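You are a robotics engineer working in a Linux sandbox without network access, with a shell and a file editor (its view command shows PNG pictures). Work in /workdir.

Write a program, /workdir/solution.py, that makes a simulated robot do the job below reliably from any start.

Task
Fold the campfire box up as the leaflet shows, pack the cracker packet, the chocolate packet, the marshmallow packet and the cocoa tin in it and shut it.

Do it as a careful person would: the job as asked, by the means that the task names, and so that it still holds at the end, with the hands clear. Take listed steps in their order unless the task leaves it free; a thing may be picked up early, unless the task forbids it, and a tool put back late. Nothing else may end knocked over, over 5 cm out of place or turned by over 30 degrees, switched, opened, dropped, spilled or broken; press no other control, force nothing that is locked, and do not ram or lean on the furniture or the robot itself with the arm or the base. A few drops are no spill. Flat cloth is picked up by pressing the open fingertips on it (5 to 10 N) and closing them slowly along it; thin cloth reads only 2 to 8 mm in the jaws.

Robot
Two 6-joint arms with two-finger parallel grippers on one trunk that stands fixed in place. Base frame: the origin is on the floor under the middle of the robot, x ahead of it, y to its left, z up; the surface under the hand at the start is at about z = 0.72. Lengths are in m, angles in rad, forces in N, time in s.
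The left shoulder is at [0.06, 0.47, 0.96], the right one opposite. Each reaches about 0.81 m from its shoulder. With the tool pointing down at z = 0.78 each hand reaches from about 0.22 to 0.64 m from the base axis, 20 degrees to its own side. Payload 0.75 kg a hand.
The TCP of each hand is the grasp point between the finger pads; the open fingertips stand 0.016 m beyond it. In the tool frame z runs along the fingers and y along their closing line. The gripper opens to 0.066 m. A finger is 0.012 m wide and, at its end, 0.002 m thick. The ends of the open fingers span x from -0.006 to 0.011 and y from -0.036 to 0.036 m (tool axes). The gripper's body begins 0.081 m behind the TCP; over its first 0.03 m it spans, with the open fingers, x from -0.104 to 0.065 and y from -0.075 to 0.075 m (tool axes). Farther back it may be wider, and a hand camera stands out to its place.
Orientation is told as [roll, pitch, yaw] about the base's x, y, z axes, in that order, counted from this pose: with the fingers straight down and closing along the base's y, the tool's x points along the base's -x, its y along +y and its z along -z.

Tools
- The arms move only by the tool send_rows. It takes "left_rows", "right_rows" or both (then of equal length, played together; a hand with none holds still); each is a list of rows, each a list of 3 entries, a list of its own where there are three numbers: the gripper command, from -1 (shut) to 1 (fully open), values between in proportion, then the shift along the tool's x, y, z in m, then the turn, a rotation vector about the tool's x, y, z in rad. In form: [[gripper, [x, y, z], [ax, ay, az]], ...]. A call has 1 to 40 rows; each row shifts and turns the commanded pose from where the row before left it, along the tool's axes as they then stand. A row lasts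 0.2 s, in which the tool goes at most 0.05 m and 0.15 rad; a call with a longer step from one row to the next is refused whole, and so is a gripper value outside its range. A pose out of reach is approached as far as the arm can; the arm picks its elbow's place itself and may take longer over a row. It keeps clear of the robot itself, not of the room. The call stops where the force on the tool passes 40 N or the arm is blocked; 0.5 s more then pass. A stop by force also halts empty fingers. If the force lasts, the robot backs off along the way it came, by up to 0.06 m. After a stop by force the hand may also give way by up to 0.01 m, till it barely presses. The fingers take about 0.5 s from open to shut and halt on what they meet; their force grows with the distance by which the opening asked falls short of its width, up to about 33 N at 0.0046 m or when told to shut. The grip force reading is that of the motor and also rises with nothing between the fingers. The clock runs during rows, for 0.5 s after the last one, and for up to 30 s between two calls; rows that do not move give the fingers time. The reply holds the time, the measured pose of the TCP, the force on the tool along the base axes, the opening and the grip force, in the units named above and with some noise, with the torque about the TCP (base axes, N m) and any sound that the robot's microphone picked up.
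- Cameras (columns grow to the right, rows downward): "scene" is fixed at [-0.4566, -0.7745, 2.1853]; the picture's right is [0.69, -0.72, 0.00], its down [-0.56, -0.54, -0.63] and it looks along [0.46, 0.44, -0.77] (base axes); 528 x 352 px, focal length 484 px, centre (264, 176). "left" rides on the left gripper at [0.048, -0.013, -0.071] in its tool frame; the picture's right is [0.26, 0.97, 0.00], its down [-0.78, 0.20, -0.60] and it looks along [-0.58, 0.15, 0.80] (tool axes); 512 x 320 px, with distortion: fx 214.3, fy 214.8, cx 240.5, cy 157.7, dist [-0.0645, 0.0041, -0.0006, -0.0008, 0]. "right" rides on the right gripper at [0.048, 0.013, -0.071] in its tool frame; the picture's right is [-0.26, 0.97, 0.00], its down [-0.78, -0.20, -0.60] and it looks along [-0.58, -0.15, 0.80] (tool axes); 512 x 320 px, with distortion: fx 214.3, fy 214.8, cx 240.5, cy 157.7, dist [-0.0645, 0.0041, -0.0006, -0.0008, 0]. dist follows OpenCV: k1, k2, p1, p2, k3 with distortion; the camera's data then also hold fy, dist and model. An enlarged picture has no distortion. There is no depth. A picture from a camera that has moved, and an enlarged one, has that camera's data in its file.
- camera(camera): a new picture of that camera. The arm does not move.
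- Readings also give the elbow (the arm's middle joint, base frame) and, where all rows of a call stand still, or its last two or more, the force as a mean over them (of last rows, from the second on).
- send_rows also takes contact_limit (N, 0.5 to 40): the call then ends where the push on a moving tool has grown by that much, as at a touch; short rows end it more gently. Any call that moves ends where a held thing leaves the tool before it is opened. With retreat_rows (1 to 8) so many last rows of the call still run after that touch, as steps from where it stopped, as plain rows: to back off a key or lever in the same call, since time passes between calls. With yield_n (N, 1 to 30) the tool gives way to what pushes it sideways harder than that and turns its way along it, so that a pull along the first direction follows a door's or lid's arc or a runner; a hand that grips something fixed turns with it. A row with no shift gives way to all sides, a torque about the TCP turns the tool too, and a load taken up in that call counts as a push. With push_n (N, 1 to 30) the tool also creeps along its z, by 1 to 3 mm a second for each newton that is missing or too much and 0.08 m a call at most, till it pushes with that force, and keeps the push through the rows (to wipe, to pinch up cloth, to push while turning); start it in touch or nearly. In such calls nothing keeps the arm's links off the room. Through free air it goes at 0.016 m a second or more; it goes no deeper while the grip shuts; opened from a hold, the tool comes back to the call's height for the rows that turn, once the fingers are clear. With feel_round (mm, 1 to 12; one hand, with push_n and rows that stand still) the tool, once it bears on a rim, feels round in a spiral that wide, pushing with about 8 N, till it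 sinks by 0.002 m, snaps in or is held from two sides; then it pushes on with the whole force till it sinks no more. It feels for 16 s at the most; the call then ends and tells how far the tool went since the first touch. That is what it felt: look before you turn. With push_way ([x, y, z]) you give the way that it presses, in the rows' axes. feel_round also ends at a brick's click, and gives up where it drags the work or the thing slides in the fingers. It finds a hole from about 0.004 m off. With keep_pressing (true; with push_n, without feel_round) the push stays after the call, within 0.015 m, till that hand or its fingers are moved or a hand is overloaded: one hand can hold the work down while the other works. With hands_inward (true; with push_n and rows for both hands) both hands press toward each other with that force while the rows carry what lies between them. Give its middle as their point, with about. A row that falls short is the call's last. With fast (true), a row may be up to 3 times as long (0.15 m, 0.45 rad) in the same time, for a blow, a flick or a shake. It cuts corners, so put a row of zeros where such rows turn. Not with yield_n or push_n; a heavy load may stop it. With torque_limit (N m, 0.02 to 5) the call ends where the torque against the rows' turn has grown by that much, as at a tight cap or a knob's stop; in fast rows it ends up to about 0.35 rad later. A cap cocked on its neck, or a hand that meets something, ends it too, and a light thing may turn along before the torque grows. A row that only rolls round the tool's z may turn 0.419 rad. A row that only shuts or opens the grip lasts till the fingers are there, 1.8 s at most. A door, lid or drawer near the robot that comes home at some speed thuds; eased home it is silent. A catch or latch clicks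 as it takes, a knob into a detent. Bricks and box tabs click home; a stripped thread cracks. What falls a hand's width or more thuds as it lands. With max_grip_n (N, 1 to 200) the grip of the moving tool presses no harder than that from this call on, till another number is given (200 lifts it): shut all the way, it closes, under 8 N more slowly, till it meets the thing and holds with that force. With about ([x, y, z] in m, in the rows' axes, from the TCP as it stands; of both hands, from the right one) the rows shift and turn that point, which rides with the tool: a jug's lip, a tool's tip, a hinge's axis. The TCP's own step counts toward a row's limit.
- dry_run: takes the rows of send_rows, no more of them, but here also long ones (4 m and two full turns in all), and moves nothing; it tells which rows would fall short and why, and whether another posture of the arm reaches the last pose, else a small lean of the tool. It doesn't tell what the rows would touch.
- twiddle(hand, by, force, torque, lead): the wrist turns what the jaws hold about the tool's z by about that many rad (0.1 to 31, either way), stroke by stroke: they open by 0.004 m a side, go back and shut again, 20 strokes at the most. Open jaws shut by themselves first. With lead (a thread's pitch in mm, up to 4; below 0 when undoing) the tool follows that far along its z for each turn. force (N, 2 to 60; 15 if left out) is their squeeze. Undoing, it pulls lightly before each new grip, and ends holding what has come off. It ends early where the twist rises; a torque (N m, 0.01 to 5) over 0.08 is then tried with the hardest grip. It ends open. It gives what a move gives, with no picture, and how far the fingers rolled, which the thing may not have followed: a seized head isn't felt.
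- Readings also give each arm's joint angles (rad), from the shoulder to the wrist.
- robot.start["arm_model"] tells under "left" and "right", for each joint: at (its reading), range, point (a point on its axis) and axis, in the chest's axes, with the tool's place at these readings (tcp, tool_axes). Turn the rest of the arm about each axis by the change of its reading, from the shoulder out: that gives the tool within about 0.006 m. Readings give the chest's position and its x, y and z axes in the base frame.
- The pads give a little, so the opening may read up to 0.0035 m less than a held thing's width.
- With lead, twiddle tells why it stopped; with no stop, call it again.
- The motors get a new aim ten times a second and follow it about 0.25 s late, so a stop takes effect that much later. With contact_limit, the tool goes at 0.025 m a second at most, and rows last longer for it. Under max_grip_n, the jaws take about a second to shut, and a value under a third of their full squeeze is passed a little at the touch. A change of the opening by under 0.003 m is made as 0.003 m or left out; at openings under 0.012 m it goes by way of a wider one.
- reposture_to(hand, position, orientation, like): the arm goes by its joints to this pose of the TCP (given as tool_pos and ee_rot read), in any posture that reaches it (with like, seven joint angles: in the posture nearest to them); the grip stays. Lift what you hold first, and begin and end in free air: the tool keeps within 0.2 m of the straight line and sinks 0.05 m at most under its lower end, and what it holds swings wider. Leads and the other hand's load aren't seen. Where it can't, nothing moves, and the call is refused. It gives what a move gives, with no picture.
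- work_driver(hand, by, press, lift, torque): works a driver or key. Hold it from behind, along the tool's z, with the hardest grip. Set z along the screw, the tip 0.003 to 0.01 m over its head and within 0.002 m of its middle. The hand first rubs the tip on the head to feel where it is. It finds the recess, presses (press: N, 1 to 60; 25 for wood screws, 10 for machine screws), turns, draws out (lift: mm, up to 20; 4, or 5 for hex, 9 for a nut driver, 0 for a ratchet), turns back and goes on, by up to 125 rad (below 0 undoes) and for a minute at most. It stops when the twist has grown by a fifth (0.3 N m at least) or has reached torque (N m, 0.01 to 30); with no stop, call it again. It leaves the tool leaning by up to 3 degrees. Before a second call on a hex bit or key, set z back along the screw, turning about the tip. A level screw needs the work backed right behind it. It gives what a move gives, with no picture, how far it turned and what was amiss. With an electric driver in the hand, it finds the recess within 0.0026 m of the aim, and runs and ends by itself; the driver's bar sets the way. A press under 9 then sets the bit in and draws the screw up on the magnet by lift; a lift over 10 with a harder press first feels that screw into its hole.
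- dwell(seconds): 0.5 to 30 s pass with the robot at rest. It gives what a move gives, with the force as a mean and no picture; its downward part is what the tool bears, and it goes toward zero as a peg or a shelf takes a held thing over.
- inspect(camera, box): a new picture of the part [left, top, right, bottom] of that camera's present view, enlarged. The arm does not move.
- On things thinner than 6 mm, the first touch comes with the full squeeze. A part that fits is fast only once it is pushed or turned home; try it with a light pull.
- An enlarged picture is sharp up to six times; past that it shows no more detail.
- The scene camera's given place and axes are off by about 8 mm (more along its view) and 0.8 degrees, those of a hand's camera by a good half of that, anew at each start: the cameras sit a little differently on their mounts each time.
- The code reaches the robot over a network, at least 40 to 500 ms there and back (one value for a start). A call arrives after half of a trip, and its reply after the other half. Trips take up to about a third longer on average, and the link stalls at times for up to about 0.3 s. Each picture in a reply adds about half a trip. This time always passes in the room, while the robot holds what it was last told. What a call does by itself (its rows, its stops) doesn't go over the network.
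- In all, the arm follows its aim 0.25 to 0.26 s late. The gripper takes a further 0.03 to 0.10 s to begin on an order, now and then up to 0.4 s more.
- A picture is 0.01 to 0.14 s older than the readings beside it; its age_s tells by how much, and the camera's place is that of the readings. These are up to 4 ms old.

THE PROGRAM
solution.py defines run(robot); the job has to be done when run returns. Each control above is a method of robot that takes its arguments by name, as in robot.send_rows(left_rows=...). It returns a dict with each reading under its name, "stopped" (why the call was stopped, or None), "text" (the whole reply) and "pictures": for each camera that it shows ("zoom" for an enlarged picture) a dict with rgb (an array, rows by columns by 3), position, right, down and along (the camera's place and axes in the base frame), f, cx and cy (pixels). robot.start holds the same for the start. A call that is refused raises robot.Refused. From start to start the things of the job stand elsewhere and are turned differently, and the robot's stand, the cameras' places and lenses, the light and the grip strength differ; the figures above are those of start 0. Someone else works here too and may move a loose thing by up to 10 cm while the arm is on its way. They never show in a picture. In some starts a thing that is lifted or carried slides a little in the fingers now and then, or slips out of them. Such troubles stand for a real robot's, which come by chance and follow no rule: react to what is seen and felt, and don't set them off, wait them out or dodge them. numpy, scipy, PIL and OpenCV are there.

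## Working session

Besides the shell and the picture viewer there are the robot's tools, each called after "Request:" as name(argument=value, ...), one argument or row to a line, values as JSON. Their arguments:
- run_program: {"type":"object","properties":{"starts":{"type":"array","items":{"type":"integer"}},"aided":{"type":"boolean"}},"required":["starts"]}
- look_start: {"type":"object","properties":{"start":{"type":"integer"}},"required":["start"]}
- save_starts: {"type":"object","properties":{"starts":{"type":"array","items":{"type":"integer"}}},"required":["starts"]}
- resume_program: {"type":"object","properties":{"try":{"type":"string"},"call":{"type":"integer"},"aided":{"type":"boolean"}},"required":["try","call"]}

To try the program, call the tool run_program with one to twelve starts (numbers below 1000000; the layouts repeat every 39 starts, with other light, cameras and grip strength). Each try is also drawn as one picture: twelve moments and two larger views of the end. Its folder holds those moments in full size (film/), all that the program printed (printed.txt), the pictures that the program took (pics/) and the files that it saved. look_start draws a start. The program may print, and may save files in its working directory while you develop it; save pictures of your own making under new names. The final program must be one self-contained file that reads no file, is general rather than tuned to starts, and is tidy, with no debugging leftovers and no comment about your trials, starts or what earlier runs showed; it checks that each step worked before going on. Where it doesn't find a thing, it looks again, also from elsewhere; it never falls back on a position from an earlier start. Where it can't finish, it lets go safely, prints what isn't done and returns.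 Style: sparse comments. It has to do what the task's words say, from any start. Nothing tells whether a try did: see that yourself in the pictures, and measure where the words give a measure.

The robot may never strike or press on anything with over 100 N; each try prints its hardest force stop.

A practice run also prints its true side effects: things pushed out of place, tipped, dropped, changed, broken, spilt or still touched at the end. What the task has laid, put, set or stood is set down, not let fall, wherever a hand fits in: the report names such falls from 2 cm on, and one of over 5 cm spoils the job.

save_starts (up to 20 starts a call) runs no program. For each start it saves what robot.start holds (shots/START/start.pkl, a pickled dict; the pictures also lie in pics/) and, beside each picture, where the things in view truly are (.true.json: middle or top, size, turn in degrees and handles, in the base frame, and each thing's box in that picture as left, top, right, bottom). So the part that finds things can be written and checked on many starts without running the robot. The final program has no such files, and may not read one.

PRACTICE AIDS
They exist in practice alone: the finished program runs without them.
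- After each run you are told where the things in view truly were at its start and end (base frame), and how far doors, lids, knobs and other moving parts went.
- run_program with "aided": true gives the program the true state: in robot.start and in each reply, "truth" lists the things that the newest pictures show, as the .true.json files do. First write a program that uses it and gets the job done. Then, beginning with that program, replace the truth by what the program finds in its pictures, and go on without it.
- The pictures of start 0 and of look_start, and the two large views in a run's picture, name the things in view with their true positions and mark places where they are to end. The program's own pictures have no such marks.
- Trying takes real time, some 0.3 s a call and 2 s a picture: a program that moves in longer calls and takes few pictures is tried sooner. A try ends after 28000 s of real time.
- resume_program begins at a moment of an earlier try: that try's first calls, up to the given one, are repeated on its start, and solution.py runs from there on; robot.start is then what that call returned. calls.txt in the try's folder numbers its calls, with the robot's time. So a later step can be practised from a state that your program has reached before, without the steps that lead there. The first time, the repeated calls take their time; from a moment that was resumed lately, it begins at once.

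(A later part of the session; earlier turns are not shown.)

```bash
cd /workdir; wc -l src/*; cat src/a_geo.py src/b_shapes.py src/c_view.py src/d_fit.py
```

```text
  113 src/a_geo.py
   92 src/b_shapes.py
  110 src/c_view.py
   93 src/d_fit.py
  167 src/e_world.py
  110 src/f_arm.py
  165 src/g_rig.py
  154 src/h_lever.py
  101 src/i_scout.py
  320 src/j_job.py
  188 src/k_pack.py
  134 src/m_job.py
    8 src/z_run.py
 1755 total
from contextlib import suppress
from functools import lru_cache, partial
from itertools import product

import cv2
import numpy as np
from scipy.optimize import least_squares
from scipy.spatial import cKDTree
from scipy.spatial.transform import Rotation

HANDS = ('left', 'right')
TABLE = 0.72
UP = np.array([0, 0, 1.0])
DOWN_AXES = np.diag([-1.0, 1, -1])
TIP, TIP_X = 0.016, 0.0039
rad = np.radians


class Failed(Exception):
    pass


def rv(v):
    return cv2.Rodrigues(np.asarray(v, float))[0]


def rotvec(R):
    return Rotation.from_matrix(R).as_rotvec()


def ry(a):
    c, s = np.cos(a), np.sin(a)
    return np.array([[c, 0, s], [0, 1, 0], [-s, 0, c]])


def rz(a):
    c, s = np.cos(a), np.sin(a)
    return np.array([[c, -s, 0], [s, c, 0], [0, 0, 1]])


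def cs(degrees):
    return np.cos(rad(degrees)), np.sin(rad(degrees))


def unit(v):
    v = np.asarray(v, float)
    return v / (np.linalg.norm(v, axis=-1, keepdims=True) + 1e-12)


def wrap(a):
    return (a + np.pi) % (2 * np.pi) - np.pi


def frame(z, x):
    z = unit(z)
    x = unit(np.asarray(x, float) - z * (z @ x))
    return np.stack([x, np.cross(z, x), z], 1)


UPPER, CRANK, FORE, HAND = 0.3, 0.0596, 0.3, 0.1997 + TIP
LOW = np.array([-3.05, -1.81, 0.035, -3.05, -1.83, -3.05])
HIGH = np.array([3.05, 1.22, 3.1, 3.05, 2.19, 3.05])
STIFFNESS = np.array([65, 210, 300, 45, 60, 30.0])
FLEX = np.array([0, 0.002, 0.003, 0.035, 0.03, 0])


class Kin:
    """Poses are those of the point between the fingertips."""

    def __init__(self, shoulder):
        self.S = np.array(shoulder, float)

    def chain(self, q):
        A0 = rz(q[0])
        A1 = A0 @ ry(q[1])
        A2 = A1 @ ry(q[2])
        A3 = A2 @ rz(q[3])
        R = A3 @ ry(q[4]) @ rz(q[5])
        elbow = self.S + A1 @ [CRANK, 0, UPPER]
        wrist = elbow + A2[:, 2] * FORE
        return (wrist + R[:, 2] * HAND, R, np.array([self.S, self.S, elbow, wrist, wrist, wrist]),
                np.array([UP, A0[:, 1], A0[:, 1], A2[:, 2], A3[:, 1], R[:, 2]]))

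    def fk(self, q):
        return self.chain(q)[:2]

    def levers(self, q):
        """The tip's motion per joint, and each joint's lever to the hand's weight."""
        p, R, points, axes = self.chain(q)
        return np.cross(axes, p - points), -np.cross(axes, p - 0.136 * R[:, 2] - points)[:, 2]

    def true(self, q, error):
        """The middle of the fingertips' ends, given the arm's six joint offsets and the shift of its shoulder."""
        p, R = self.fk(q + error[:6] + FLEX * self.levers(q)[1])
        return p + error[6:9] + TIP_X * R[:, 0], R

    def solve(self, p, R, error, near=None):
        q = self.ik(p - error[6:9] - TIP_X * R[:, 0], R, near)
        return q - error[:6] - FLEX * self.levers(q)[1]

    def ik(self, p, R, near=None):
        w = p - R[:, 2] * HAND - self.S
        u, k = np.hypot(UPPER, CRANK), np.arctan2(CRANK, UPPER)
        e = np.arccos(np.clip((w @ w - u * u - FORE ** 2) / (2 * u * FORE), -1, 1))
        q0, q2 = np.arctan2(w[1], w[0]), e + k
        q1 = np.arctan2(np.hypot(w[0], w[1]), w[2]) - np.arctan2(FORE * np.sin(e), u + FORE * np.cos(e)) - k
        M = (rz(q0) @ ry(q1 + q2)).T @ R
        q = np.array([q0, q1, q2, np.arctan2(M[1, 2], M[0, 2]), np.arccos(np.clip(M[2, 2], -1, 1)),
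                      np.arctan2(M[2, 1], -M[2, 0])])
        if near is None:
            return q
        flipped = np.r_[q[:3], q[3] + np.pi, -q[4], q[5] + np.pi]
        return min((near + wrap(c - near) for c in (q, flipped)), key=lambda c: np.abs(c - near).sum())
CARD = 0.003


class Solid:
    """A convex prism, given by its outline in mm, with points along its edges."""

    def __init__(self, outline, height, step=0.006):
        v = np.array(outline, float) / 1000
        if np.sum(v[:, 0] * np.roll(v[:, 1], -1) - v[:, 1] * np.roll(v[:, 0], -1)) < 0:
            v = v[::-1]
        e = np.roll(v, -1, 0) - v
        self.outline, self.height = v, height
        out = np.c_[unit(e)[:, ::-1] * [1, -1], np.zeros(len(v))]
        self.normals = np.vstack([out, UP, -UP])
        self.offsets = np.r_[(out[:, :2] * v).sum(1), height, 0]
        rows = []
        for i in range(len(v)):
            a, b = np.r_[v[i], 0], np.r_[v[i] + e[i], 0]
            edges = [(a + UP * height, b + UP * height, out[i], UP), (a, b, out[i], -UP)]
            if height > 2 * CARD:
                edges.append((a, a + UP * height, out[i], out[i - 1]))
            for p, q, m, n in edges:
                count = max(1, round(np.linalg.norm(q - p) / step))
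                rows += [(p + (q - p) * (k + 0.5) / count, unit(q - p), m, n) for k in range(count)]
        self.points, self.tangents, self.face1, self.face2 = np.array(rows).transpose(1, 0, 2)

    def rim(self, eye):
        sight = eye - self.points
        return (sight * self.face1).sum(1) * (sight * self.face2).sum(1) < 0

    def hit(self, eye, rays, within):
        rate = rays @ self.normals.T
        t = (self.offsets - self.normals @ eye) / np.where(rate == 0, 1e-12, rate)
        return np.where(rate < 0, t, 0).max(1).clip(0) < np.where(rate >= 0, t, within).min(1)


def both(half):
    return half + [(-x, y) for x, y in half[::-1]]


def make_panels():
    """name: (solid, parent, point on the crease, way from the crease to the free edge), flat, lid toward +y."""
    table = {
        'base': (both([(91.5, -86.7), (91.5, 86.6)]), None, (0, 0), (0, 0)),
        'front': (both([(93.5, -136.6), (93.5, -86.7)]), 'base', (0, -86.7), (0, -1)),
        'top': (both([(89.5, -143.4), (89.5, -136.6)]), 'front', (0, -136.6), (0, -1)),
        'inner': (both([(86.5, -191), (89.5, -143.4)]), 'top', (0, -143.4), (0, -1)),
        'back': (both([(91.7, 86.6), (91.7, 136.6)]), 'base', (0, 86.6), (0, 1)),
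        'lid': (both([(87, 136.6), (87, 299.5)]), 'back', (0, 136.6), (0, 1)),
        'flap': (both([(82.5, 299.5), (70.5, 341.5)]), 'lid', (0, 299.5), (0, 1)),
    }
    wing = [(87, 143.5), (93, 146), (103, 151.5), (112, 161), (120, 174), (129, 189), (129, 277), (87, 293)]
    for s in (-1, 1):
        for name, outline, parent, crease, way in (
                ('side', [(91.5, -83.3), (141.7, -83.3), (141.7, 83.3), (91.5, 83.3)], 'base', (91.5, 0), (s, 0)),
                ('front ear', [(95, -83.3), (140.3, -83.3), (140.3, -122.5), (130, -142.5), (95, -142.5)],
                 ('side', s), (0, -83.3), (0, -1)),
                ('back ear', [(95, 83.3), (140.3, 83.3), (140.3, 121.5), (130, 141), (95, 141)],
                 ('side', s), (0, 83.3), (0, 1)),
                ('wing', wing, 'lid', (87, 0), (s, 0)),
                ('tab', [(34, -191), (67, -191), (67, -194), (34, -194)], 'inner', (0, 0), (0, 0))):
            table[name, s] = ([(s * x, y) for x, y in outline], parent, (s * crease[0], crease[1]), way)
    return {name: (Solid(outline, CARD), parent, np.r_[np.array(crease) / 1000, CARD / 2], np.r_[way, 0.0])
            for name, (outline, parent, crease, way) in table.items()}


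PANELS = make_panels()
CREASES = [name for name, panel in PANELS.items() if panel[3].any()]


def pose_panels(place, angles):
    poses = {None: (np.r_[place[:2], TABLE], rz(place[2]))}
    angle = dict(zip(CREASES, angles))
    for name, (_, parent, crease, way) in PANELS.items():
        p, R = poses[parent]
        if angle.get(name):
            Q = R @ rv(np.array([way[1], -way[0], 0]) * angle[name])
            p, R = p + (R - Q) @ crease, Q
        poses[name] = p, R
    return [(PANELS[name][0], *poses[name]) for name in PANELS]


class Item:
    def __init__(self, length, width, height, round_=False):
        self.length, self.width, self.height, self.round = length / 1000, width / 1000, height / 1000, round_
        outline = ([np.multiply(cs(a), width / 2) for a in range(0, 360, 18)] if round_
                   else both([(length / 2, -width / 2), (length / 2, width / 2)]))
        self.solid = Solid(outline, self.height, 0.004)


ITEMS = {'cracker packet': Item(105, 54, 28), 'chocolate packet': Item(90, 40, 18),
         'marshmallow packet': Item(58, 52, 28), 'cocoa tin': Item(45, 45, 28, True)}
def sample(image, uv):
    flat = uv.reshape(-1, uv.shape[-2], 2).astype('f4')
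    out = cv2.remap(image, flat[..., 0], flat[..., 1], cv2.INTER_LINEAR)
    return out.reshape(uv.shape[:-1] + image.shape[2:])


def corners(box):
    return np.stack(np.meshgrid(*np.transpose(box)), -1).reshape(-1, 3)


class View:
    """A picture without distortion; hand and q tell where a hand's camera was."""

    def __init__(self, picture, hand=None, q=None):
        self.hand, self.q = hand, q
        self.eye = np.array(picture['position'], float)
        self.axes = frame(picture['along'], picture['right'])
        self.f, self.centre = picture['f'], np.array([picture['cx'], picture['cy']], float)
        rgb = np.asarray(picture['rgb'], 'f4')
        if picture.get('dist') is not None:
            matrix = lambda fy: np.array([[self.f, 0, self.centre[0]], [0, fy, self.centre[1]], [0, 0, 1]])
            given = matrix(picture.get('fy', self.f))
            self.centre = self.centre + (30, 20)
            maps = cv2.initUndistortRectifyMap(given, np.array(picture['dist'], float), None, matrix(self.f),
                                               (rgb.shape[1] + 60, rgb.shape[0] + 40), cv2.CV_32FC1)
            rgb = cv2.remap(rgb, *maps, cv2.INTER_CUBIC)
        self.rgb = cv2.GaussianBlur(rgb, (0, 0), 0.7).clip(0, 255)

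    def mask(self, bodies, camera):
        """Blacks out convex bodies, each given by its corners."""
        mask = np.zeros(self.rgb.shape[:2], 'u1')
        for body in bodies:
            cv2.fillConvexPoly(mask, cv2.convexHull(np.int32(self.project(body, camera).clip(-2000, 2000))), 1)
        self.rgb[mask > 0] = 0

    def pixels(self, local):
        return local[..., :2] / np.maximum(local[..., 2:], 1e-3) * self.f + self.centre

    def project(self, points, camera):
        return self.pixels((points - camera[0]) @ camera[1])

    def rays(self, uv, camera):
        return np.concatenate([(uv - self.centre) / self.f, np.ones(uv.shape[:-1] + (1,))], -1) @ camera[1].T

    def inside(self, uv, border=3):
        return ((uv > border) & (uv < np.array(self.rgb.shape[1::-1]) - border)).all(-1)


def covered(solids, eye, rays, within=np.inf):
    return np.any([np.zeros(len(rays))] + [solid.hit((eye - p) @ R, rays @ R, within) for solid, p, R in solids], 0)


def silhouette(view, camera, solids, screens):
    """Which edge points of the solids stand against the background, and their outward normals in the picture."""
    rim = np.concatenate([solid.rim((camera[0] - p) @ R) for solid, p, R in solids])
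    points = edge_points(solids)
    tangents = np.vstack([solid.tangents @ R.T for solid, _, R in solids])
    outward = np.vstack([(solid.face1 + solid.face2) @ R.T for solid, _, R in solids])
    uv = view.project(points, camera)
    along = view.project(points + tangents * 1e-3, camera) - uv
    index = np.flatnonzero(rim & view.inside(uv) & (np.linalg.norm(along, axis=1) > 0.05)
                           & ((points - camera[0]) @ camera[1][:, 2] > 0.03))
    uv, normal = uv[index], unit(along[index])[:, ::-1] * [1, -1]
    normal *= np.sign(((view.project(points[index] + outward[index] * 1e-4, camera) - uv) * normal).sum(1))[:, None]
    others = solids + [screen for screen in screens if screen[0].height > CARD]
    free = ~np.any([covered(others, camera[0], view.rays(uv + normal * d, camera)) for d in (1, 5)], 0)
    free &= ~covered(screens, camera[0], points[index] + UP * 0.002 - camera[0], 0.98)
    return index[free], normal[free]


def edge_points(solids):
    return np.vstack([solid.points @ R.T + p for solid, p, R in solids])


def finger_outline(opening):
    """Points on the fingertips' silhouettes in tool axes, the edges' directions and points within the fingers."""
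    rows = []
    for s in (-1, 1):
        half = opening * 500 - 0.4
        for a, b, count in (((8.9, 0, 0), (-1.1, 0, 0), 5), ((-1.1, 0, 0), (-10.9, 3.4, -20), 8),
                            ((8.9, 2.1, 0), (13.3, 10, -20), 8)):
            a, b, within = (np.add(v, (0, half, 0)) * (1, s, 1) / 1000 for v in (a, b, (1, 2, -8)))
            rows += [(a + (b - a) * t, unit(b - a), within) for t in np.linspace(0.2, 0.8 if count == 5 else 1, count)]
    return np.array(rows).transpose(1, 0, 2)


def find_mount(view, tip, axes, opening):
    """The camera's true place in tool axes, from where the open fingertips show, and the misfit in pixels."""
    points, tangents, within = finger_outline(opening)
    given, turn = (view.eye - tip) @ axes, axes.T @ view.axes
    bright = view.rgb.max(2)
    pixels = lambda p, m: view.project(p, (given + m[:3], turn @ rv([0, 0, m[3]])))
    m, prior = np.zeros(4), np.array([0.005, 0.005, 0.005, 0.006])
    for reach in (4, 3, 2, 2):
        uv = pixels(points, m)
        normal = unit(pixels(points + tangents * 1e-3, m) - uv)[:, ::-1] * [1, -1]
        normal *= np.sign(((uv - pixels(within, m)) * normal).sum(1))[:, None]
        if reach == 4:
            shifts = np.mgrid[-30:31, -30:31].reshape(2, -1).T[:, None]
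            level = np.log(bright + 25)
            for part in np.split(np.arange(len(uv)), 2):
                at, n = uv[part] + shifts, 3 * normal[part]
                uv[part] += shifts[(sample(level, at + n) - sample(level, at - n)).clip(-1, 0.5).mean(1).argmax()]
        steps = np.arange(-reach, reach + 0.1, 0.25)
        profile = sample(bright, uv[:, None] + steps[:, None] * normal[:, None])
        rise = profile[:, 4:] - profile[:, :-4]
        seen, clear = uv + normal * steps[rise.argmax(1) + 2][:, None], rise.max(1) > 6
        misfit = lambda m: ((pixels(points, m) - seen) * normal).sum(1)[clear]
        m = least_squares(lambda m: np.r_[misfit(m) / 0.4, m / prior], m, loss='soft_l1', x_scale=prior).x
    return given + m[:3], turn @ rv([0, 0, m[3]]), np.sqrt((np.sum(misfit(m) ** 2) + (~clear).sum()) / len(clear))
def hues(rgb):
    r, g, b = np.moveaxis(rgb + 2, -1, 0)
    return np.log(r / g), np.log(b / g), g


def looks_like(thing, rgb):
    red, blue, level = hues(rgb)
    return (level > 14) & {
        'table': lambda: (blue - red > 0.2) & (blue > -0.05),
        'box': lambda: (level > 32) & (np.abs(red - 0.24) < 0.16) & (np.abs(blue + 0.38) < 0.24),
        'leaflet': lambda: (level > 110) & (np.abs(red) < 0.14) & (np.abs(blue + 0.05) < 0.19) & (blue - red < 0.14),
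        'marshmallow packet': lambda: (level > 90) & (np.abs(red) < 0.12) & (np.abs(blue) < 0.16) & (blue - red < 0.18),
        'cracker packet': lambda: (blue < -0.68) & (np.abs(red - 0.27) < 0.2),
        'chocolate packet': lambda: (red > 0.55) & (blue > -0.4),
        'cocoa tin': lambda: (red < -0.1) & (blue < -0.12)}[thing]()


def ahead(profiles, steps):
    return np.roll(profiles, -steps, 1)


def card_edges(rgb):
    """Along each profile: how clearly card gives way to the blue table or the red floor, and whether it is one of these."""
    r, g, b = np.moveaxis(rgb + 2, -1, 0)
    hue, tan = np.stack(hues(rgb)[:2], -1), looks_like('box', rgb) & (r > 45)
    own = np.median(hue[tan], 0) if tan.sum() > 50 else np.array([0.24, -0.38])
    card = (r > 24) & (np.abs(hue - own) < np.add((0.1, 0.16), 1.5 / r[..., None])).all(-1)
    table, floor = b > 1.08 * r + 2, (hue - own > (0.19, -0.03)).all(-1) & (r > 45)
    blue, red = b - r * np.exp(own[1] - own[0]), r - g * np.exp(own[0])
    rise = sum((ahead(more, 2) - ahead(more, -2)) / (ahead(level, 5) + 30) * ahead(ground, 5)
               for more, level, ground in ((blue, b, table), (red, g, floor)))
    return rise * ahead(card, -6), (card | table | floor) & (np.maximum(r, b) > 50)


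def item_edges(rgb):
    """Along each profile: how clearly something else gives way to table or card, and whether it can be told."""
    ground, shown = looks_like('table', rgb) | looks_like('box', rgb), rgb.max(-1) > 1
    rise = np.linalg.norm(ahead(rgb, 2) - ahead(rgb, -2), axis=-1) / (rgb.max(-1) + 30)
    (red, blue, level), clear = hues(rgb), ahead(shown, 6) & ahead(shown, -7)
    shade = (blue > red + 0.04) & (level < 150) | (level < 36) & (red > 0.05) & (red < 0.55) & (blue < -0.1)
    return rise * ahead(ground | shade, 5) * ~ahead(ground, -6) * clear, clear


def fit(view, scene, mean, cov, edges, screens, noise=0.0005):
    """Moves the state, within its covariance, till the silhouette of scene(state) lies on the picture's edges.

    Returns the state, its covariance, the number of points matched and their share of those in sight."""
    value, axes = np.linalg.eigh(cov)
    root = (axes * np.sqrt(value.clip(0)))[:, value > 1e-10]
    rng = np.random.default_rng(0)
    w, spread = np.zeros(root.shape[1]), np.eye(root.shape[1])
    for stage in range(4):
        camera, solids = scene(mean + root @ w)
        index, normal = silhouette(view, camera, solids, screens)
        if len(index) < 8:
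            return mean, cov, 0, 0.0
        points = edge_points(solids)[index]
        uv = view.project(points, camera)
        J = []
        for column in root.T:
            c, s = scene(mean + root @ w + column * 1e-3)
            J.append(((view.project(edge_points(s)[index], c) - uv) * normal).sum(1) * 1e3)
        J = np.array(J).T
        sigma = np.hypot(0.5, noise * view.f / ((points - camera[0]) @ camera[1][:, 2]))
        reach = np.clip(3 * np.sqrt(((J @ spread) * J).sum(1)) + 3 * sigma + 2, 4, 60)
        steps = np.arange(-int(reach.max()) - 4, int(reach.max()) + 4.1, 0.5)
        rise, known = edges(sample(view.rgb, uv[:, None] + steps[:, None] * normal[:, None]))
        before, after = ahead(rise, -1), ahead(rise, 1)
        strength = rise * (rise > before) * (rise >= after) * (np.abs(steps) < reach[:, None])
        at = steps + 0.25 * ((after - before) / (2 * rise - before - after + 1e-9)).clip(-1, 1)
        best = np.argsort(-strength, 1)[:, :3]
        peaks = np.where(np.take_along_axis(strength, best, 1) > 0.08, np.take_along_axis(at, best, 1), 1e3)
        peaks += (J @ w)[:, None]
        weight = min(1, 25 / len(index))
        if stage < 2:
            for _ in range(7):
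                draws = w + rng.standard_normal((500, len(w))) @ np.linalg.cholesky(spread + 1e-9 * np.eye(len(w))).T
                width = np.sqrt(((J @ spread) * J).sum(1) / 2 + 4 * sigma ** 2)
                off = np.abs((draws @ J.T)[..., None] - peaks).min(2) / width
                cost = 6 * weight * (off ** 2 / (1 + off ** 2)).sum(1) + 0.15 * (draws ** 2).sum(1)
                elite = draws[np.argsort(cost)[:50]]
                w, spread = elite.mean(0), 0.25 * spread + 0.75 * np.cov(elite.T)
        for scale in (6, 4, 3, 2, 2):
            target = peaks[np.arange(len(peaks)), np.abs(peaks - (J @ w)[:, None]).argmin(1)]
            off = (target - J @ w) / sigma
            trust = weight / sigma ** 2 / (1 + (off / scale) ** 2) ** 2
            posterior = np.linalg.inv(np.eye(len(w)) + J.T * trust @ J)
            w = posterior @ J.T @ (trust * target)
        spread = 0.15 * np.eye(len(w)) + posterior if stage == 0 else posterior
    matched = int((np.abs(off) < 2.5).sum())
    sight = (known[:, np.abs(steps) <= 4].mean(1) > 0.6) | (np.abs(off) < 2.5)
    view.trace = uv, normal, index, off, sigma, sight  # dev
    return mean + root @ w, root @ posterior @ root.T, matched, matched / max(1, sight.sum())
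```

```bash
cd /workdir; cat src/e_world.py src/f_arm.py src/g_rig.py
```

```text
class World:
    """A Kalman filter over the errors of arms and cameras, the places of things and the creases' angles."""

    def __init__(self):
        arm = [0.025, 0.007, 0.008, 0.045, 0.045, 0.04, 0.005, 0.003, 0.003, 0.006, 0.006, 0.003]
        sigmas = {'left': arm, 'right': arm, 'scene': [0.01] * 3 + [0.012] * 3, 'jitter': [0] * 6, 'box': [0] * 3}
        sigmas.update({name: [0] for name in CREASES})
        sigmas.update({name: [0] * 3 for name in ITEMS})
        ends = np.cumsum([len(s) for s in sigmas.values()])
        self.at = {name: np.arange(end - len(s), end) for (name, s), end in zip(sigmas.items(), ends)}
        self.x, self.P = np.zeros(ends[-1]), np.diag(np.concatenate(list(sigmas.values())) ** 2)
        self.kin, self.mount, self.level = {}, {}, {}
        self.table, self.leaflet, self.leaflet_score = np.array([[0.4, 0]] * 2), np.zeros((0, 3)), 0.004

    def __getitem__(self, name):
        return self.x[self.at[name]]

    def guess(self, name, value, sigma):
        i = self.at[name]
        self.x[i], self.P[i], self.P[:, i] = value, 0, 0
        self.blur(name, sigma)

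    def blur(self, name, sigma):
        self.P[self.at[name], self.at[name]] += np.square(sigma)

    def sigma(self, name):
        return np.sqrt(self.P[self.at[name], self.at[name]])

    def angle(self, crease):
        return float(np.degrees(self[crease][0]))

    def expect(self, crease, degrees, sigma=5):
        self.guess(crease, rad(degrees), rad(sigma))

    def suppose(self, creases, angles, sigma, drift=0.0):
        self.blur('box', np.multiply([1, 1, 4], drift))
        for crease, angle in zip(creases, angles):
            self.expect(crease, angle, sigma)

    def point(self, x, y, z=0):
        return np.r_[self['box'][:2], TABLE] + self.way(x, y, z) / 1000

    def way(self, x, y, z=0):
        return rz(self['box'][2]) @ [x, y, z]

    def camera(self, view, x=None):
        x = self.x if x is None else x
        error, jitter = x[self.at[view.hand or 'scene']], x[self.at['jitter']]
        if view.hand is None:
            return view.eye + error[:3], rv(error[3:]) @ view.axes
        p, R = self.kin[view.hand].true(view.q, error)
        Q = R @ rv(error[9:] + jitter[3:])
        offset, turn = self.mount[view.hand]
        return p - TIP_X * R[:, 0] + jitter[:3] + Q @ offset, Q @ turn

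    def solids(self, thing, x=None):
        x = self.x if x is None else x
        place = x[self.at[thing]]
        if thing == 'box':
            return pose_panels(place, [x[self.at[name][0]] for name in CREASES])
        return [(ITEMS[thing].solid, np.r_[place[:2], TABLE + self.level.get(thing, 0)], rz(place[2]))]

    def match(self, view, thing):
        """The state that this view suggests, its covariance, the points matched and their share."""
        self.guess('jitter', 0, [0.0004] * 3 + [0.002] * 3 if view.hand else 0)
        names = [view.hand or 'scene', 'jitter', thing] + (CREASES if thing == 'box' else [])
        i = np.concatenate([self.at[name] for name in names])
        i = i[self.P[i, i] > 1e-12]

        def scene(part):
            x = self.x.copy()
            x[i] = part
            return self.camera(view, x), self.solids(thing, x)

        before = self.P[np.ix_(i, i)]
        screens = [solid for other in ('box', *self.level) if thing not in ('box', other) for solid in self.solids(other)]
        mean, cov, count, share = fit(view, scene, self.x[i], before, card_edges if thing == 'box' else item_edges, screens)
        gain = np.linalg.solve(before + 1e-14 * np.eye(len(i)), self.P[i]).T
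        return self.x + gain @ (mean - self.x[i]), self.P - gain @ (before - cov) @ gain.T, count, share

    def choose(self, view, thing, suppositions, least=0.75):
        """Keeps the supposition that the view bears out best, if it bears out any."""
        kept, tries = (self.x, self.P), []
        for suppose in suppositions:
            self.x, self.P = kept[0].copy(), kept[1].copy()
            suppose()
            tries.append(self.match(view, thing))
        x, P, count, share = max(tries, key=lambda t: t[2] * t[3] ** 2)
        good = count >= 20 and share > least
        self.x, self.P = (x, (P + P.T) / 2) if good else kept
        return good

    def see(self, view, thing='box'):
        return self.choose(view, thing, [lambda: None])

    def follow(self, view, drift, creases=(), states=((),), sigma=6, least=0.8):
        """Finds the box again after it may have slid, with these creases near one of these states."""
        return any(self.choose(view, 'box', [partial(self.suppose, creases, state, sigma, spread) for state in states], least)
                   for spread in (drift, 3 * drift))

    def plan_view(self, view, height=0.0):
        """The picture laid onto a level plane over the table, cell by cell of GRID."""
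        camera = self.camera(view)
        cells = np.dstack([GRID, np.full(GRID.shape[:2], TABLE + height)])
        return sample(view.rgb, view.project(cells, camera))

    def find(self, view, thing):
        """Searches the whole table; a thing that lies on the card is taken to be that much higher."""
        blue = looks_like('table', self.plan_view(view)).astype('u1')
        seen = GRID[cv2.morphologyEx(blue, cv2.MORPH_OPEN, np.ones((7, 7), 'u1')) > 0]
        self.table = np.array([np.vstack([seen, self.table]).min(0), np.vstack([seen, self.table]).max(0)])
        return self.find_box(view) if thing == 'box' else self.find_leaflet(view) if thing == 'leaflet' else self.find_item(view, thing)

    def find_box(self, view):
        sight, angles = np.array([0.4, 0, TABLE]) - self.camera(view)[0], [self[name][0] for name in CREASES]

        def outlines(yaw):
            panels = [solid.outline @ R[:, :2].T + p for solid, p, R in pose_panels(np.array([0, 0, yaw]), angles)]
            return [panel[:, :2] - (panel[:, 2:] - TABLE) * sight[:2] / sight[2] for panel in panels]

        plan = self.plan_view(view)
        found = scan(looks_like('box', plan) * 1.0 - looks_like('table', plan), outlines, range(0, 360, 3), 100)
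        best = found[0][1]
        turned = next(place for _, place in found if np.cos(place[2] - best[2]) < 0)
        return self.choose(view, 'box', [lambda p=p, k=k: self.guess('box', p, np.multiply([0.03, 0.03, 0.08], k))
                                         for p, k in ((best, 0.4), (best, 1), (turned, 0.4))])

    def find_item(self, view, name):
        item, plan = ITEMS[name], self.plan_view(view, ITEMS[name].height)
        within = ((GRID > self.table[0] - 0.02) & (GRID < self.table[1] + 0.02)).all(-1)
        own = cv2.morphologyEx(looks_like(name, plan).astype('u1'), cv2.MORPH_CLOSE, np.ones((3, 3), 'u1')) * within
        ground = (looks_like('table', plan) | looks_like('box', plan)) * (1 - own) * (cv2.blur(own * 1.0, (7, 7)) > 0.1)
        score, place = scan(own - 0.3 * ground, lambda yaw: [item.solid.outline @ rz(yaw)[:2, :2].T],
                            range(0, 1 if item.round else 180, 10), 22)[0]
        if score < 0.45 * item.length * item.width:
            return False
        self.level[name] = CARD * covered(self.solids('box'), np.r_[place[:2], 1], -UP[None])[0]
        turns, spread = (0, np.pi / 2)[:1 + (0 < item.length - item.width < 0.01)], [0.008, 0.008, 0.2 * (not item.round)]
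        return self.choose(view, name, [lambda t=t: self.guess(name, place + (0, 0, t), spread) for t in turns], 0.6)

    def find_leaflet(self, view):
        """The leaflet leans back from the line where it meets the table."""
        plan, foot = self.plan_view(view), np.array(both([(0.213, 0), (0.213, 0.024)]))[:, ::-1]
        score, place = scan(looks_like('leaflet', plan) * 1.0 - looks_like('table', plan), lambda yaw: [foot @ rz(yaw)[:2, :2].T],
                            range(-26, 27, 2), 64, 0.5, (np.abs(GRID - (0.66, 0)) < (0.15, 0.28)).all(-1))[0]
        if score > self.leaflet_score:
            y, z = np.mgrid[-0.22:0.221:0.02, 0.01:0.275:0.02].reshape(2, -1)
            points = np.vstack([np.c_[0.15 * z, y, z], np.c_[0.7 * z, y, 0 * z]])
            self.leaflet, self.leaflet_score = points @ rz(place[2]).T + np.r_[place[:2], TABLE], score
        return score > 0.008


def scan(evidence, outlines, yaws, size, surround=1.5, where=True):
    """For each yaw, the score and the place where the outlines cover most evidence and have least round them."""
    evidence, found = np.pad(evidence.astype('f4'), size), []
    for yaw in rad(yaws):
        shape = np.zeros((2 * size + 1,) * 2, 'u1')
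        for outline in outlines(yaw):
            cv2.fillConvexPoly(shape, np.int32((outline / CELL + size + 0.5)[:, ::-1]), 1)
        ring = cv2.dilate(shape, np.ones((9, 9), 'u1')) - shape
        score = cv2.matchTemplate(evidence, (shape - surround * ring).astype('f4'), cv2.TM_CCORR) * where
        found.append((score.max() * CELL ** 2, np.r_[GRID[np.unravel_index(score.argmax(), score.shape)], yaw]))
    return sorted(found, key=lambda f: -f[0])


CELL = 0.004
GRID = np.mgrid[0.1:0.92:CELL, -0.72:0.72:CELL].transpose(1, 2, 0)
@lru_cache(None)
def hand_shape(opening_mm):
    """The hand as boxes [low, high] in tool axes from the fingertips, and as points."""
    boxes = [[-20, -76, -118, 20, 76, -88], [38, -14, -112, 66, 14, -82], [-116, -26, -158, -38, 26, -108],
             [-42, -40, -216, 42, 40, -118]]
    half = opening_mm / 2
    for near, far, x0, x1, thick in ((0, 8, -4, 10, 5), (8, 20, -11, 13, 10), (20, 45, -20, 20, 20), (45, 88, -28, 28, 26)):
        boxes += [[x0, half, -far, x1, half + thick, -near], [x0, -half - thick, -far, x1, -half, -near]]
    boxes = np.array(boxes, float).reshape(-1, 2, 3) / 1000 - (TIP_X, 0, 0)
    grids = [np.meshgrid(*[np.linspace(a, b, int((b - a) / 0.025) + 2) for a, b in zip(*box)]) for box in boxes]
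    return boxes, np.vstack([np.stack(grid, -1).reshape(-1, 3) for grid in grids])


def hand_points(p, R, grip):
    return hand_shape(round(33 * (grip + 1) / 4) * 4)[1] @ R.T + p


def clearance(pose, points):
    p, R, grip = pose[:3]
    boxes, local = hand_shape(round(33 * (grip + 1) / 4) * 4)[0], ((points - p) @ R)[:, None]
    return np.linalg.norm(np.maximum(boxes[:, 0] - local, local - boxes[:, 1]).clip(0), axis=2).min(initial=1)


def gap(one, other):
    return min(clearance(one, hand_points(*other[:3])), clearance(other, hand_points(*one[:3])))


def jaws(mm):
    return float(np.clip(mm / 33 - 1, -1, 1))


FREE = np.zeros(3)


class Arm:
    """Turns paths of (tip, axes, grip, push) into rows, leading the soft joints by their sag, friction and load."""

    def __init__(self, name, start, world):
        self.name, self.world = name, world
        self.side = 1 if name == 'left' else -1
        self.sign = np.array([-1, 1, 1, -1, 1, -1.0]) if name == 'left' else np.ones(6)
        self.kin = world.kin[name] = Kin(np.add(start['chest position'], [0.06, 0.47 * self.side, 0]))
        self.way, self.grip = np.zeros(6), 1.0
        self.read(start)
        self.sync(self.q + self.lead(self.q, FREE))

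    def read(self, reply):
        value = lambda key: np.array(reply[f'{self.name}_{key}'], float)
        R = Rotation.from_euler('xyz', value('ee_rot')).as_matrix() @ DOWN_AXES
        self.q = self.kin.ik(value('tool_pos') + TIP * R[:, 2], R, value('joint angles')[[0, 1, 3, 4, 5, 6]] * self.sign)
        self.force, self.torque = value('ft_force'), value('torque')
        self.opening, self.squeeze = 1000 * float(value('opening')), float(value('finger_force'))

    def lead(self, q, push):
        motion, weight = self.kin.levers(q)
        friction = np.abs(weight - motion @ push / 20) * [0, 27, 23, 0, 0, 0] + [2.5, 1, 2, 3, 3, 3]
        return (weight * [0, -38, -37, -30, -65, 0] + self.way * friction) / 1000 + motion @ push / STIFFNESS

    def sync(self, command):
        self.command, self.aim, self.push = command, self.q.copy(), FREE
        self.bias = command - self.q - self.lead(self.q, FREE)

    def pose(self, q=None):
        return self.kin.true(self.q if q is None else q, self.world[self.name])

    def solve(self, p, R, near=None):
        return self.kin.solve(p, R, self.world[self.name], near)

    def room(self, poses):
        """The least room, in rad, to the joint limits, the straight wrist and the robot's own platform."""
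        least, q = 1, None
        for p, R, grip, *_ in poses:
            q, points = self.solve(p, R, q), hand_points(p, R, grip)
            platform = np.maximum(points[:, 0] - 0.183, points[:, 2] - 0.85).min()
            least = min(least, (q - LOW).min(), (HIGH - q).min(), HIGH[1] - 0.04 - q[1], q[4] - 0.25, 10 * platform)
            if least <= 0:
                break
        return least

    def path(self, waypoints, step, turn):
        last, out = (*self.pose(self.aim), self.grip, self.push), []
        for point in waypoints:
            new = [old if value is None else value for old, value in zip(last, (*point, None, None, None))]
            shift, spin, more = new[0] - last[0], rotvec(last[1].T @ new[1]), new[3] - last[3]
            count = int(max(np.linalg.norm(v) / most for v, most in ((shift, step), (spin, turn), (more, 4)))) + 1
            out += [(last[0] + shift * t, last[1] @ rv(spin * t), new[2], last[3] + more * t)
                    for t in np.arange(1, count + 1) / count]
            last = new
        return out

    def rows(self, path):
        rows = []
        for p, R, grip, push in path:
            q = self.solve(p, R, self.aim)
            loading = self.kin.levers(q)[0] @ (push - self.push) / STIFFNESS
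            self.way = np.clip(self.way + (q - self.aim + 0.3 * loading) / 0.002, -1, 1)
            self.aim, self.push, self.grip, self.bias = q, push, grip, 0.7 * self.bias
            goal = q + self.lead(q, push) + self.bias
            shift, spin = self.step(goal)
            over = max(np.linalg.norm(shift) / 0.047, np.linalg.norm(spin) / 0.14)
            if over > 1:
                goal = self.command + (goal - self.command) / over
                shift, spin = self.step(goal)
            self.command = goal
            rows.append([float(grip), shift.tolist(), spin.tolist()])
        return rows

    def step(self, goal):
        (p0, R0), (p1, R1) = self.kin.fk(self.command), self.kin.fk(goal)
        return R0.T @ (p1 - p0 - TIP * (R1[:, 2] - R0[:, 2])), rotvec(R0.T @ R1)
class Stopped(Failed):
    pass


class Slipped(Stopped):
    pass


class Rig:
    def __init__(self, robot):
        self.robot, self.world, self.reply = robot, World(), robot.start
        self.arms = {hand: Arm(hand, robot.start, self.world) for hand in HANDS}
        self.scene = View(robot.start['pictures']['scene'])
        self.unsure, self.out, self.clicks = set(self.arms.values()), set(), 0

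    def take(self, reply):
        self.reply = reply
        self.clicks += reply['text'].partition('heard:')[2].split('\n')[0].count('click')
        for arm in self.arms.values():
            arm.read(reply)

    def other(self, arm):
        return self.arms[HANDS[arm.name == 'left']]

    def vet(self, paths):
        for k in range(len(next(iter(paths.values()))) - 1, -1, -2):
            poses = [paths[hand][k][:3] if hand in paths else (*arm.pose(), arm.grip) for hand, arm in self.arms.items()]
            if gap(*poses) < 0.003:
                raise Failed('the hands would meet')
        for hand, path in paths.items():
            q = self.arms[hand].aim
            for p, R, _, _ in path:
                q = self.arms[hand].solve(p, R, q)
                if (q < LOW).any() or (q > HIGH).any():
                    raise Failed(f'the {hand} arm cannot reach that far')

    def go(self, moves, step=0.03, turn=0.09, **options):
        """Plays {arm: waypoints}; a waypoint is (tip, axes, grip, push), where None or nothing keeps the last."""
        paths = {arm.name: arm.path(points, step, turn) for arm, points in moves.items()}
        count = max(map(len, paths.values()))
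        paths = {hand: path + path[-1:] * (count - len(path)) for hand, path in paths.items()}
        self.vet(paths)
        for first in range(0, count, 40):
            self.send(moves, {f'{hand}_rows': self.arms[hand].rows(path[first:first + 40]) for hand, path in paths.items()}, options)

    def send(self, arms, rows, options):
        try:
            self.take(self.robot.send_rows(**rows, **options))
            trouble = self.reply['stopped'] or ('out of reach' in self.reply['text'] and 'out of reach')
        except self.robot.Refused as refusal:
            trouble = str(refusal)
        if trouble:
            for arm in arms:
                arm.sync(arm.q.copy())
            self.unsure |= set(arms)
            raise (Slipped if 'held thing' in trouble else Stopped)(trouble)

    def grip(self, arm, opening, most=200):
        arm.grip = jaws(opening)
        self.send([arm], {f'{arm.name}_rows': [[arm.grip, [0, 0, 0], [0, 0, 0]]]}, {'max_grip_n': most})

    def trace(self, moves, most=0.012, persist=True, **options):
        """Goes through the poses one by one, leading each arm by as much as its load holds it back."""
        lead = dict.fromkeys(moves, FREE)
        for poses in zip(*moves.values()):
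            with suppress(*[Slipped] * persist):
                self.go({arm: [(pose[0] + lead[arm], *pose[1:])] for arm, pose in zip(moves, poses)}, 0.008, **options)
            for arm, pose in zip(moves, poses):
                lead[arm] = np.clip(lead[arm] + 0.7 * (pose[0] - arm.pose()[0]), -most, most)

    def reset(self, arm):
        """Makes the commanded pose known again; the hand has to be in free air."""
        p, R = arm.kin.fk(arm.q)
        q = arm.q
        self.take(self.robot.reposture_to(hand=arm.name, position=(p - TIP * R[:, 2]).tolist(),
                                          orientation=Rotation.from_matrix(R @ DOWN_AXES).as_euler('xyz').tolist(),
                                          like=np.insert(q * arm.sign, 2, 0).tolist()))
        arm.way = np.clip(arm.way + (arm.q - q) / 0.002, -1, 1)
        arm.sync(q)
        self.unsure.discard(arm)

    def above(self, arm, p, R, grip, clear):
        p = p + UP * max(0, TABLE + clear - hand_points(p, R, grip)[:, 2].min())
        inward = unit((arm.kin.S - p) * [1, 1, 0])
        options = [p + inward * d for d in (0, 0.02, 0.04, 0.07, 0.1)]
        return max(options, key=lambda o: min(arm.room([(o, R, grip)]), 0.05))

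    def travel(self, arm, p, R, grip=None, clear=0.11):
        """Up till the hand clears this height, over by the joints, and down."""
        grip = arm.grip if grip is None else grip
        self.out.add(arm)
        here, axes = arm.pose(arm.aim)
        points = [(self.above(arm, here, axes, arm.grip, clear), axes, None, FREE)]
        if arm in self.unsure:
            self.go({arm: points})
            self.reset(arm)
        for aside in (0, 0.08, 0.16, None):
            if aside is None:
                raise Failed('no way past the other hand')
            route, via = list(points), self.above(arm, p + (0, aside * arm.side, 0), R, grip, clear)
            a, b = arm.solve(*points[0][:2], arm.aim), arm.solve(via, R)
            for q in np.linspace(a, b, int(np.abs(b - a).max() / 0.07) + 2)[1:]:
                tip, axes = arm.pose(q)
                route.append((tip + UP * max(0, TABLE + clear - hand_points(tip, axes, grip)[:, 2].min()), axes, grip))
            route += [(self.above(arm, p, R, grip, clear), R), (p, R)]
            other = self.other(arm)
            if min(gap(pose, (*other.pose(), other.grip)) for pose in arm.path(route, 0.04, 0.12)[2:]) > 0.008:
                break
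        self.go({arm: route}, 0.04, 0.12)
        if np.linalg.norm(arm.pose()[0] - p) > 0.009:
            self.reset(arm)
            self.go({arm: [(p + UP * 0.01, R), (p, R)]}, 0.01)

    def parking(self, arm):
        """A pose off the work where the arm hides the least of the table from the scene camera."""
        spots = np.mgrid[0.27:0.58:0.05, -0.4:0.41:0.05, TABLE:TABLE + 0.1].reshape(3, -1).T
        rays, options = unit(spots - self.scene.eye), []
        for x, y, z in ((0.32, 0.47, 0.93), (0.3, 0.58, 0.93), (0.45, 0.55, 0.93), (0.52, 0.53, 0.93), (0.07, 0.2, 0.95)):
            p = np.array([x, y * arm.side, z])
            out = unit((p - arm.kin.S) * [1, 1, 0])
            R = frame(out * 0.3 - UP, -out)
            joints = np.vstack([arm.kin.chain(arm.solve(p, R))[2][1:4], p]) - self.scene.eye
            links = np.vstack([np.linspace(a, b, 8) for a, b in zip(joints, joints[1:])])
            hidden = np.linalg.norm(np.cross(links[:, None], rays), axis=2).min(0) < 0.06
            options.append((hidden @ (0.5 - np.abs(spots[:, 1])) + 0.5 * (x < 0.2) + x, p, R))
        return min(options, key=lambda o: o[0])[1:]

    def park(self, arm, clear=0.11):
        self.travel(arm, *self.parking(arm), None, clear)
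        self.out.discard(arm)

    def park_all(self):
        for arm in [arm for arm in self.arms.values() if arm in self.out]:
            self.park(arm)

    def alone(self, arm):
        if self.other(arm) in self.out:
            self.park(self.other(arm))

    def withdraw(self, arm, wider=0, by=0.05):
        p, R = arm.pose()
        self.go({arm: [(p, R, jaws(arm.opening + wider), FREE), (p + unit(UP - 2 * R[:, 2]) * by,)]}, 0.015)

    def look(self, arm):
        view, mount = View(self.robot.camera(camera=arm.name)['pictures'][arm.name], arm.name, arm.q), self.world.mount
        if arm.name not in mount:
            offset, turn, misfit = find_mount(view, *arm.kin.fk(arm.q), arm.opening / 1000)
            if misfit > 0.8:
                return None
            mount[arm.name] = offset, turn
        fingers = hand_shape(round(arm.opening))[0][4:] + (TIP_X, 0, 0)
        view.mask([np.maximum(corners(box), (-1, -1, -0.07)) for box in fingers], mount[arm.name])
        return view

    def overview(self, centre, radius):
        camera = self.world.camera(self.scene)
        uv, r = self.scene.project(centre, camera), radius * self.scene.f / np.linalg.norm(centre - camera[0])
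        size = np.array(self.scene.rgb.shape[1::-1])
        box = np.r_[np.clip(uv - r, 0, size - 20), np.clip(uv + r, 20, size)].astype(int).tolist()
        view, cube = View(self.robot.inspect(camera='scene', box=box)['pictures']['zoom']), corners([[-0.04] * 3, [0.04] * 3])
        for arm in self.arms.values():
            (p, R), joints = arm.pose(), arm.kin.chain(arm.q)[2][1:4]
            view.mask([np.vstack([a + cube, b + cube]) for a, b in zip(joints, joints[1:])]
                      + [corners(box) @ R.T + p for box in hand_shape(round(arm.opening))[0]], self.world.camera(view))
        return view
```

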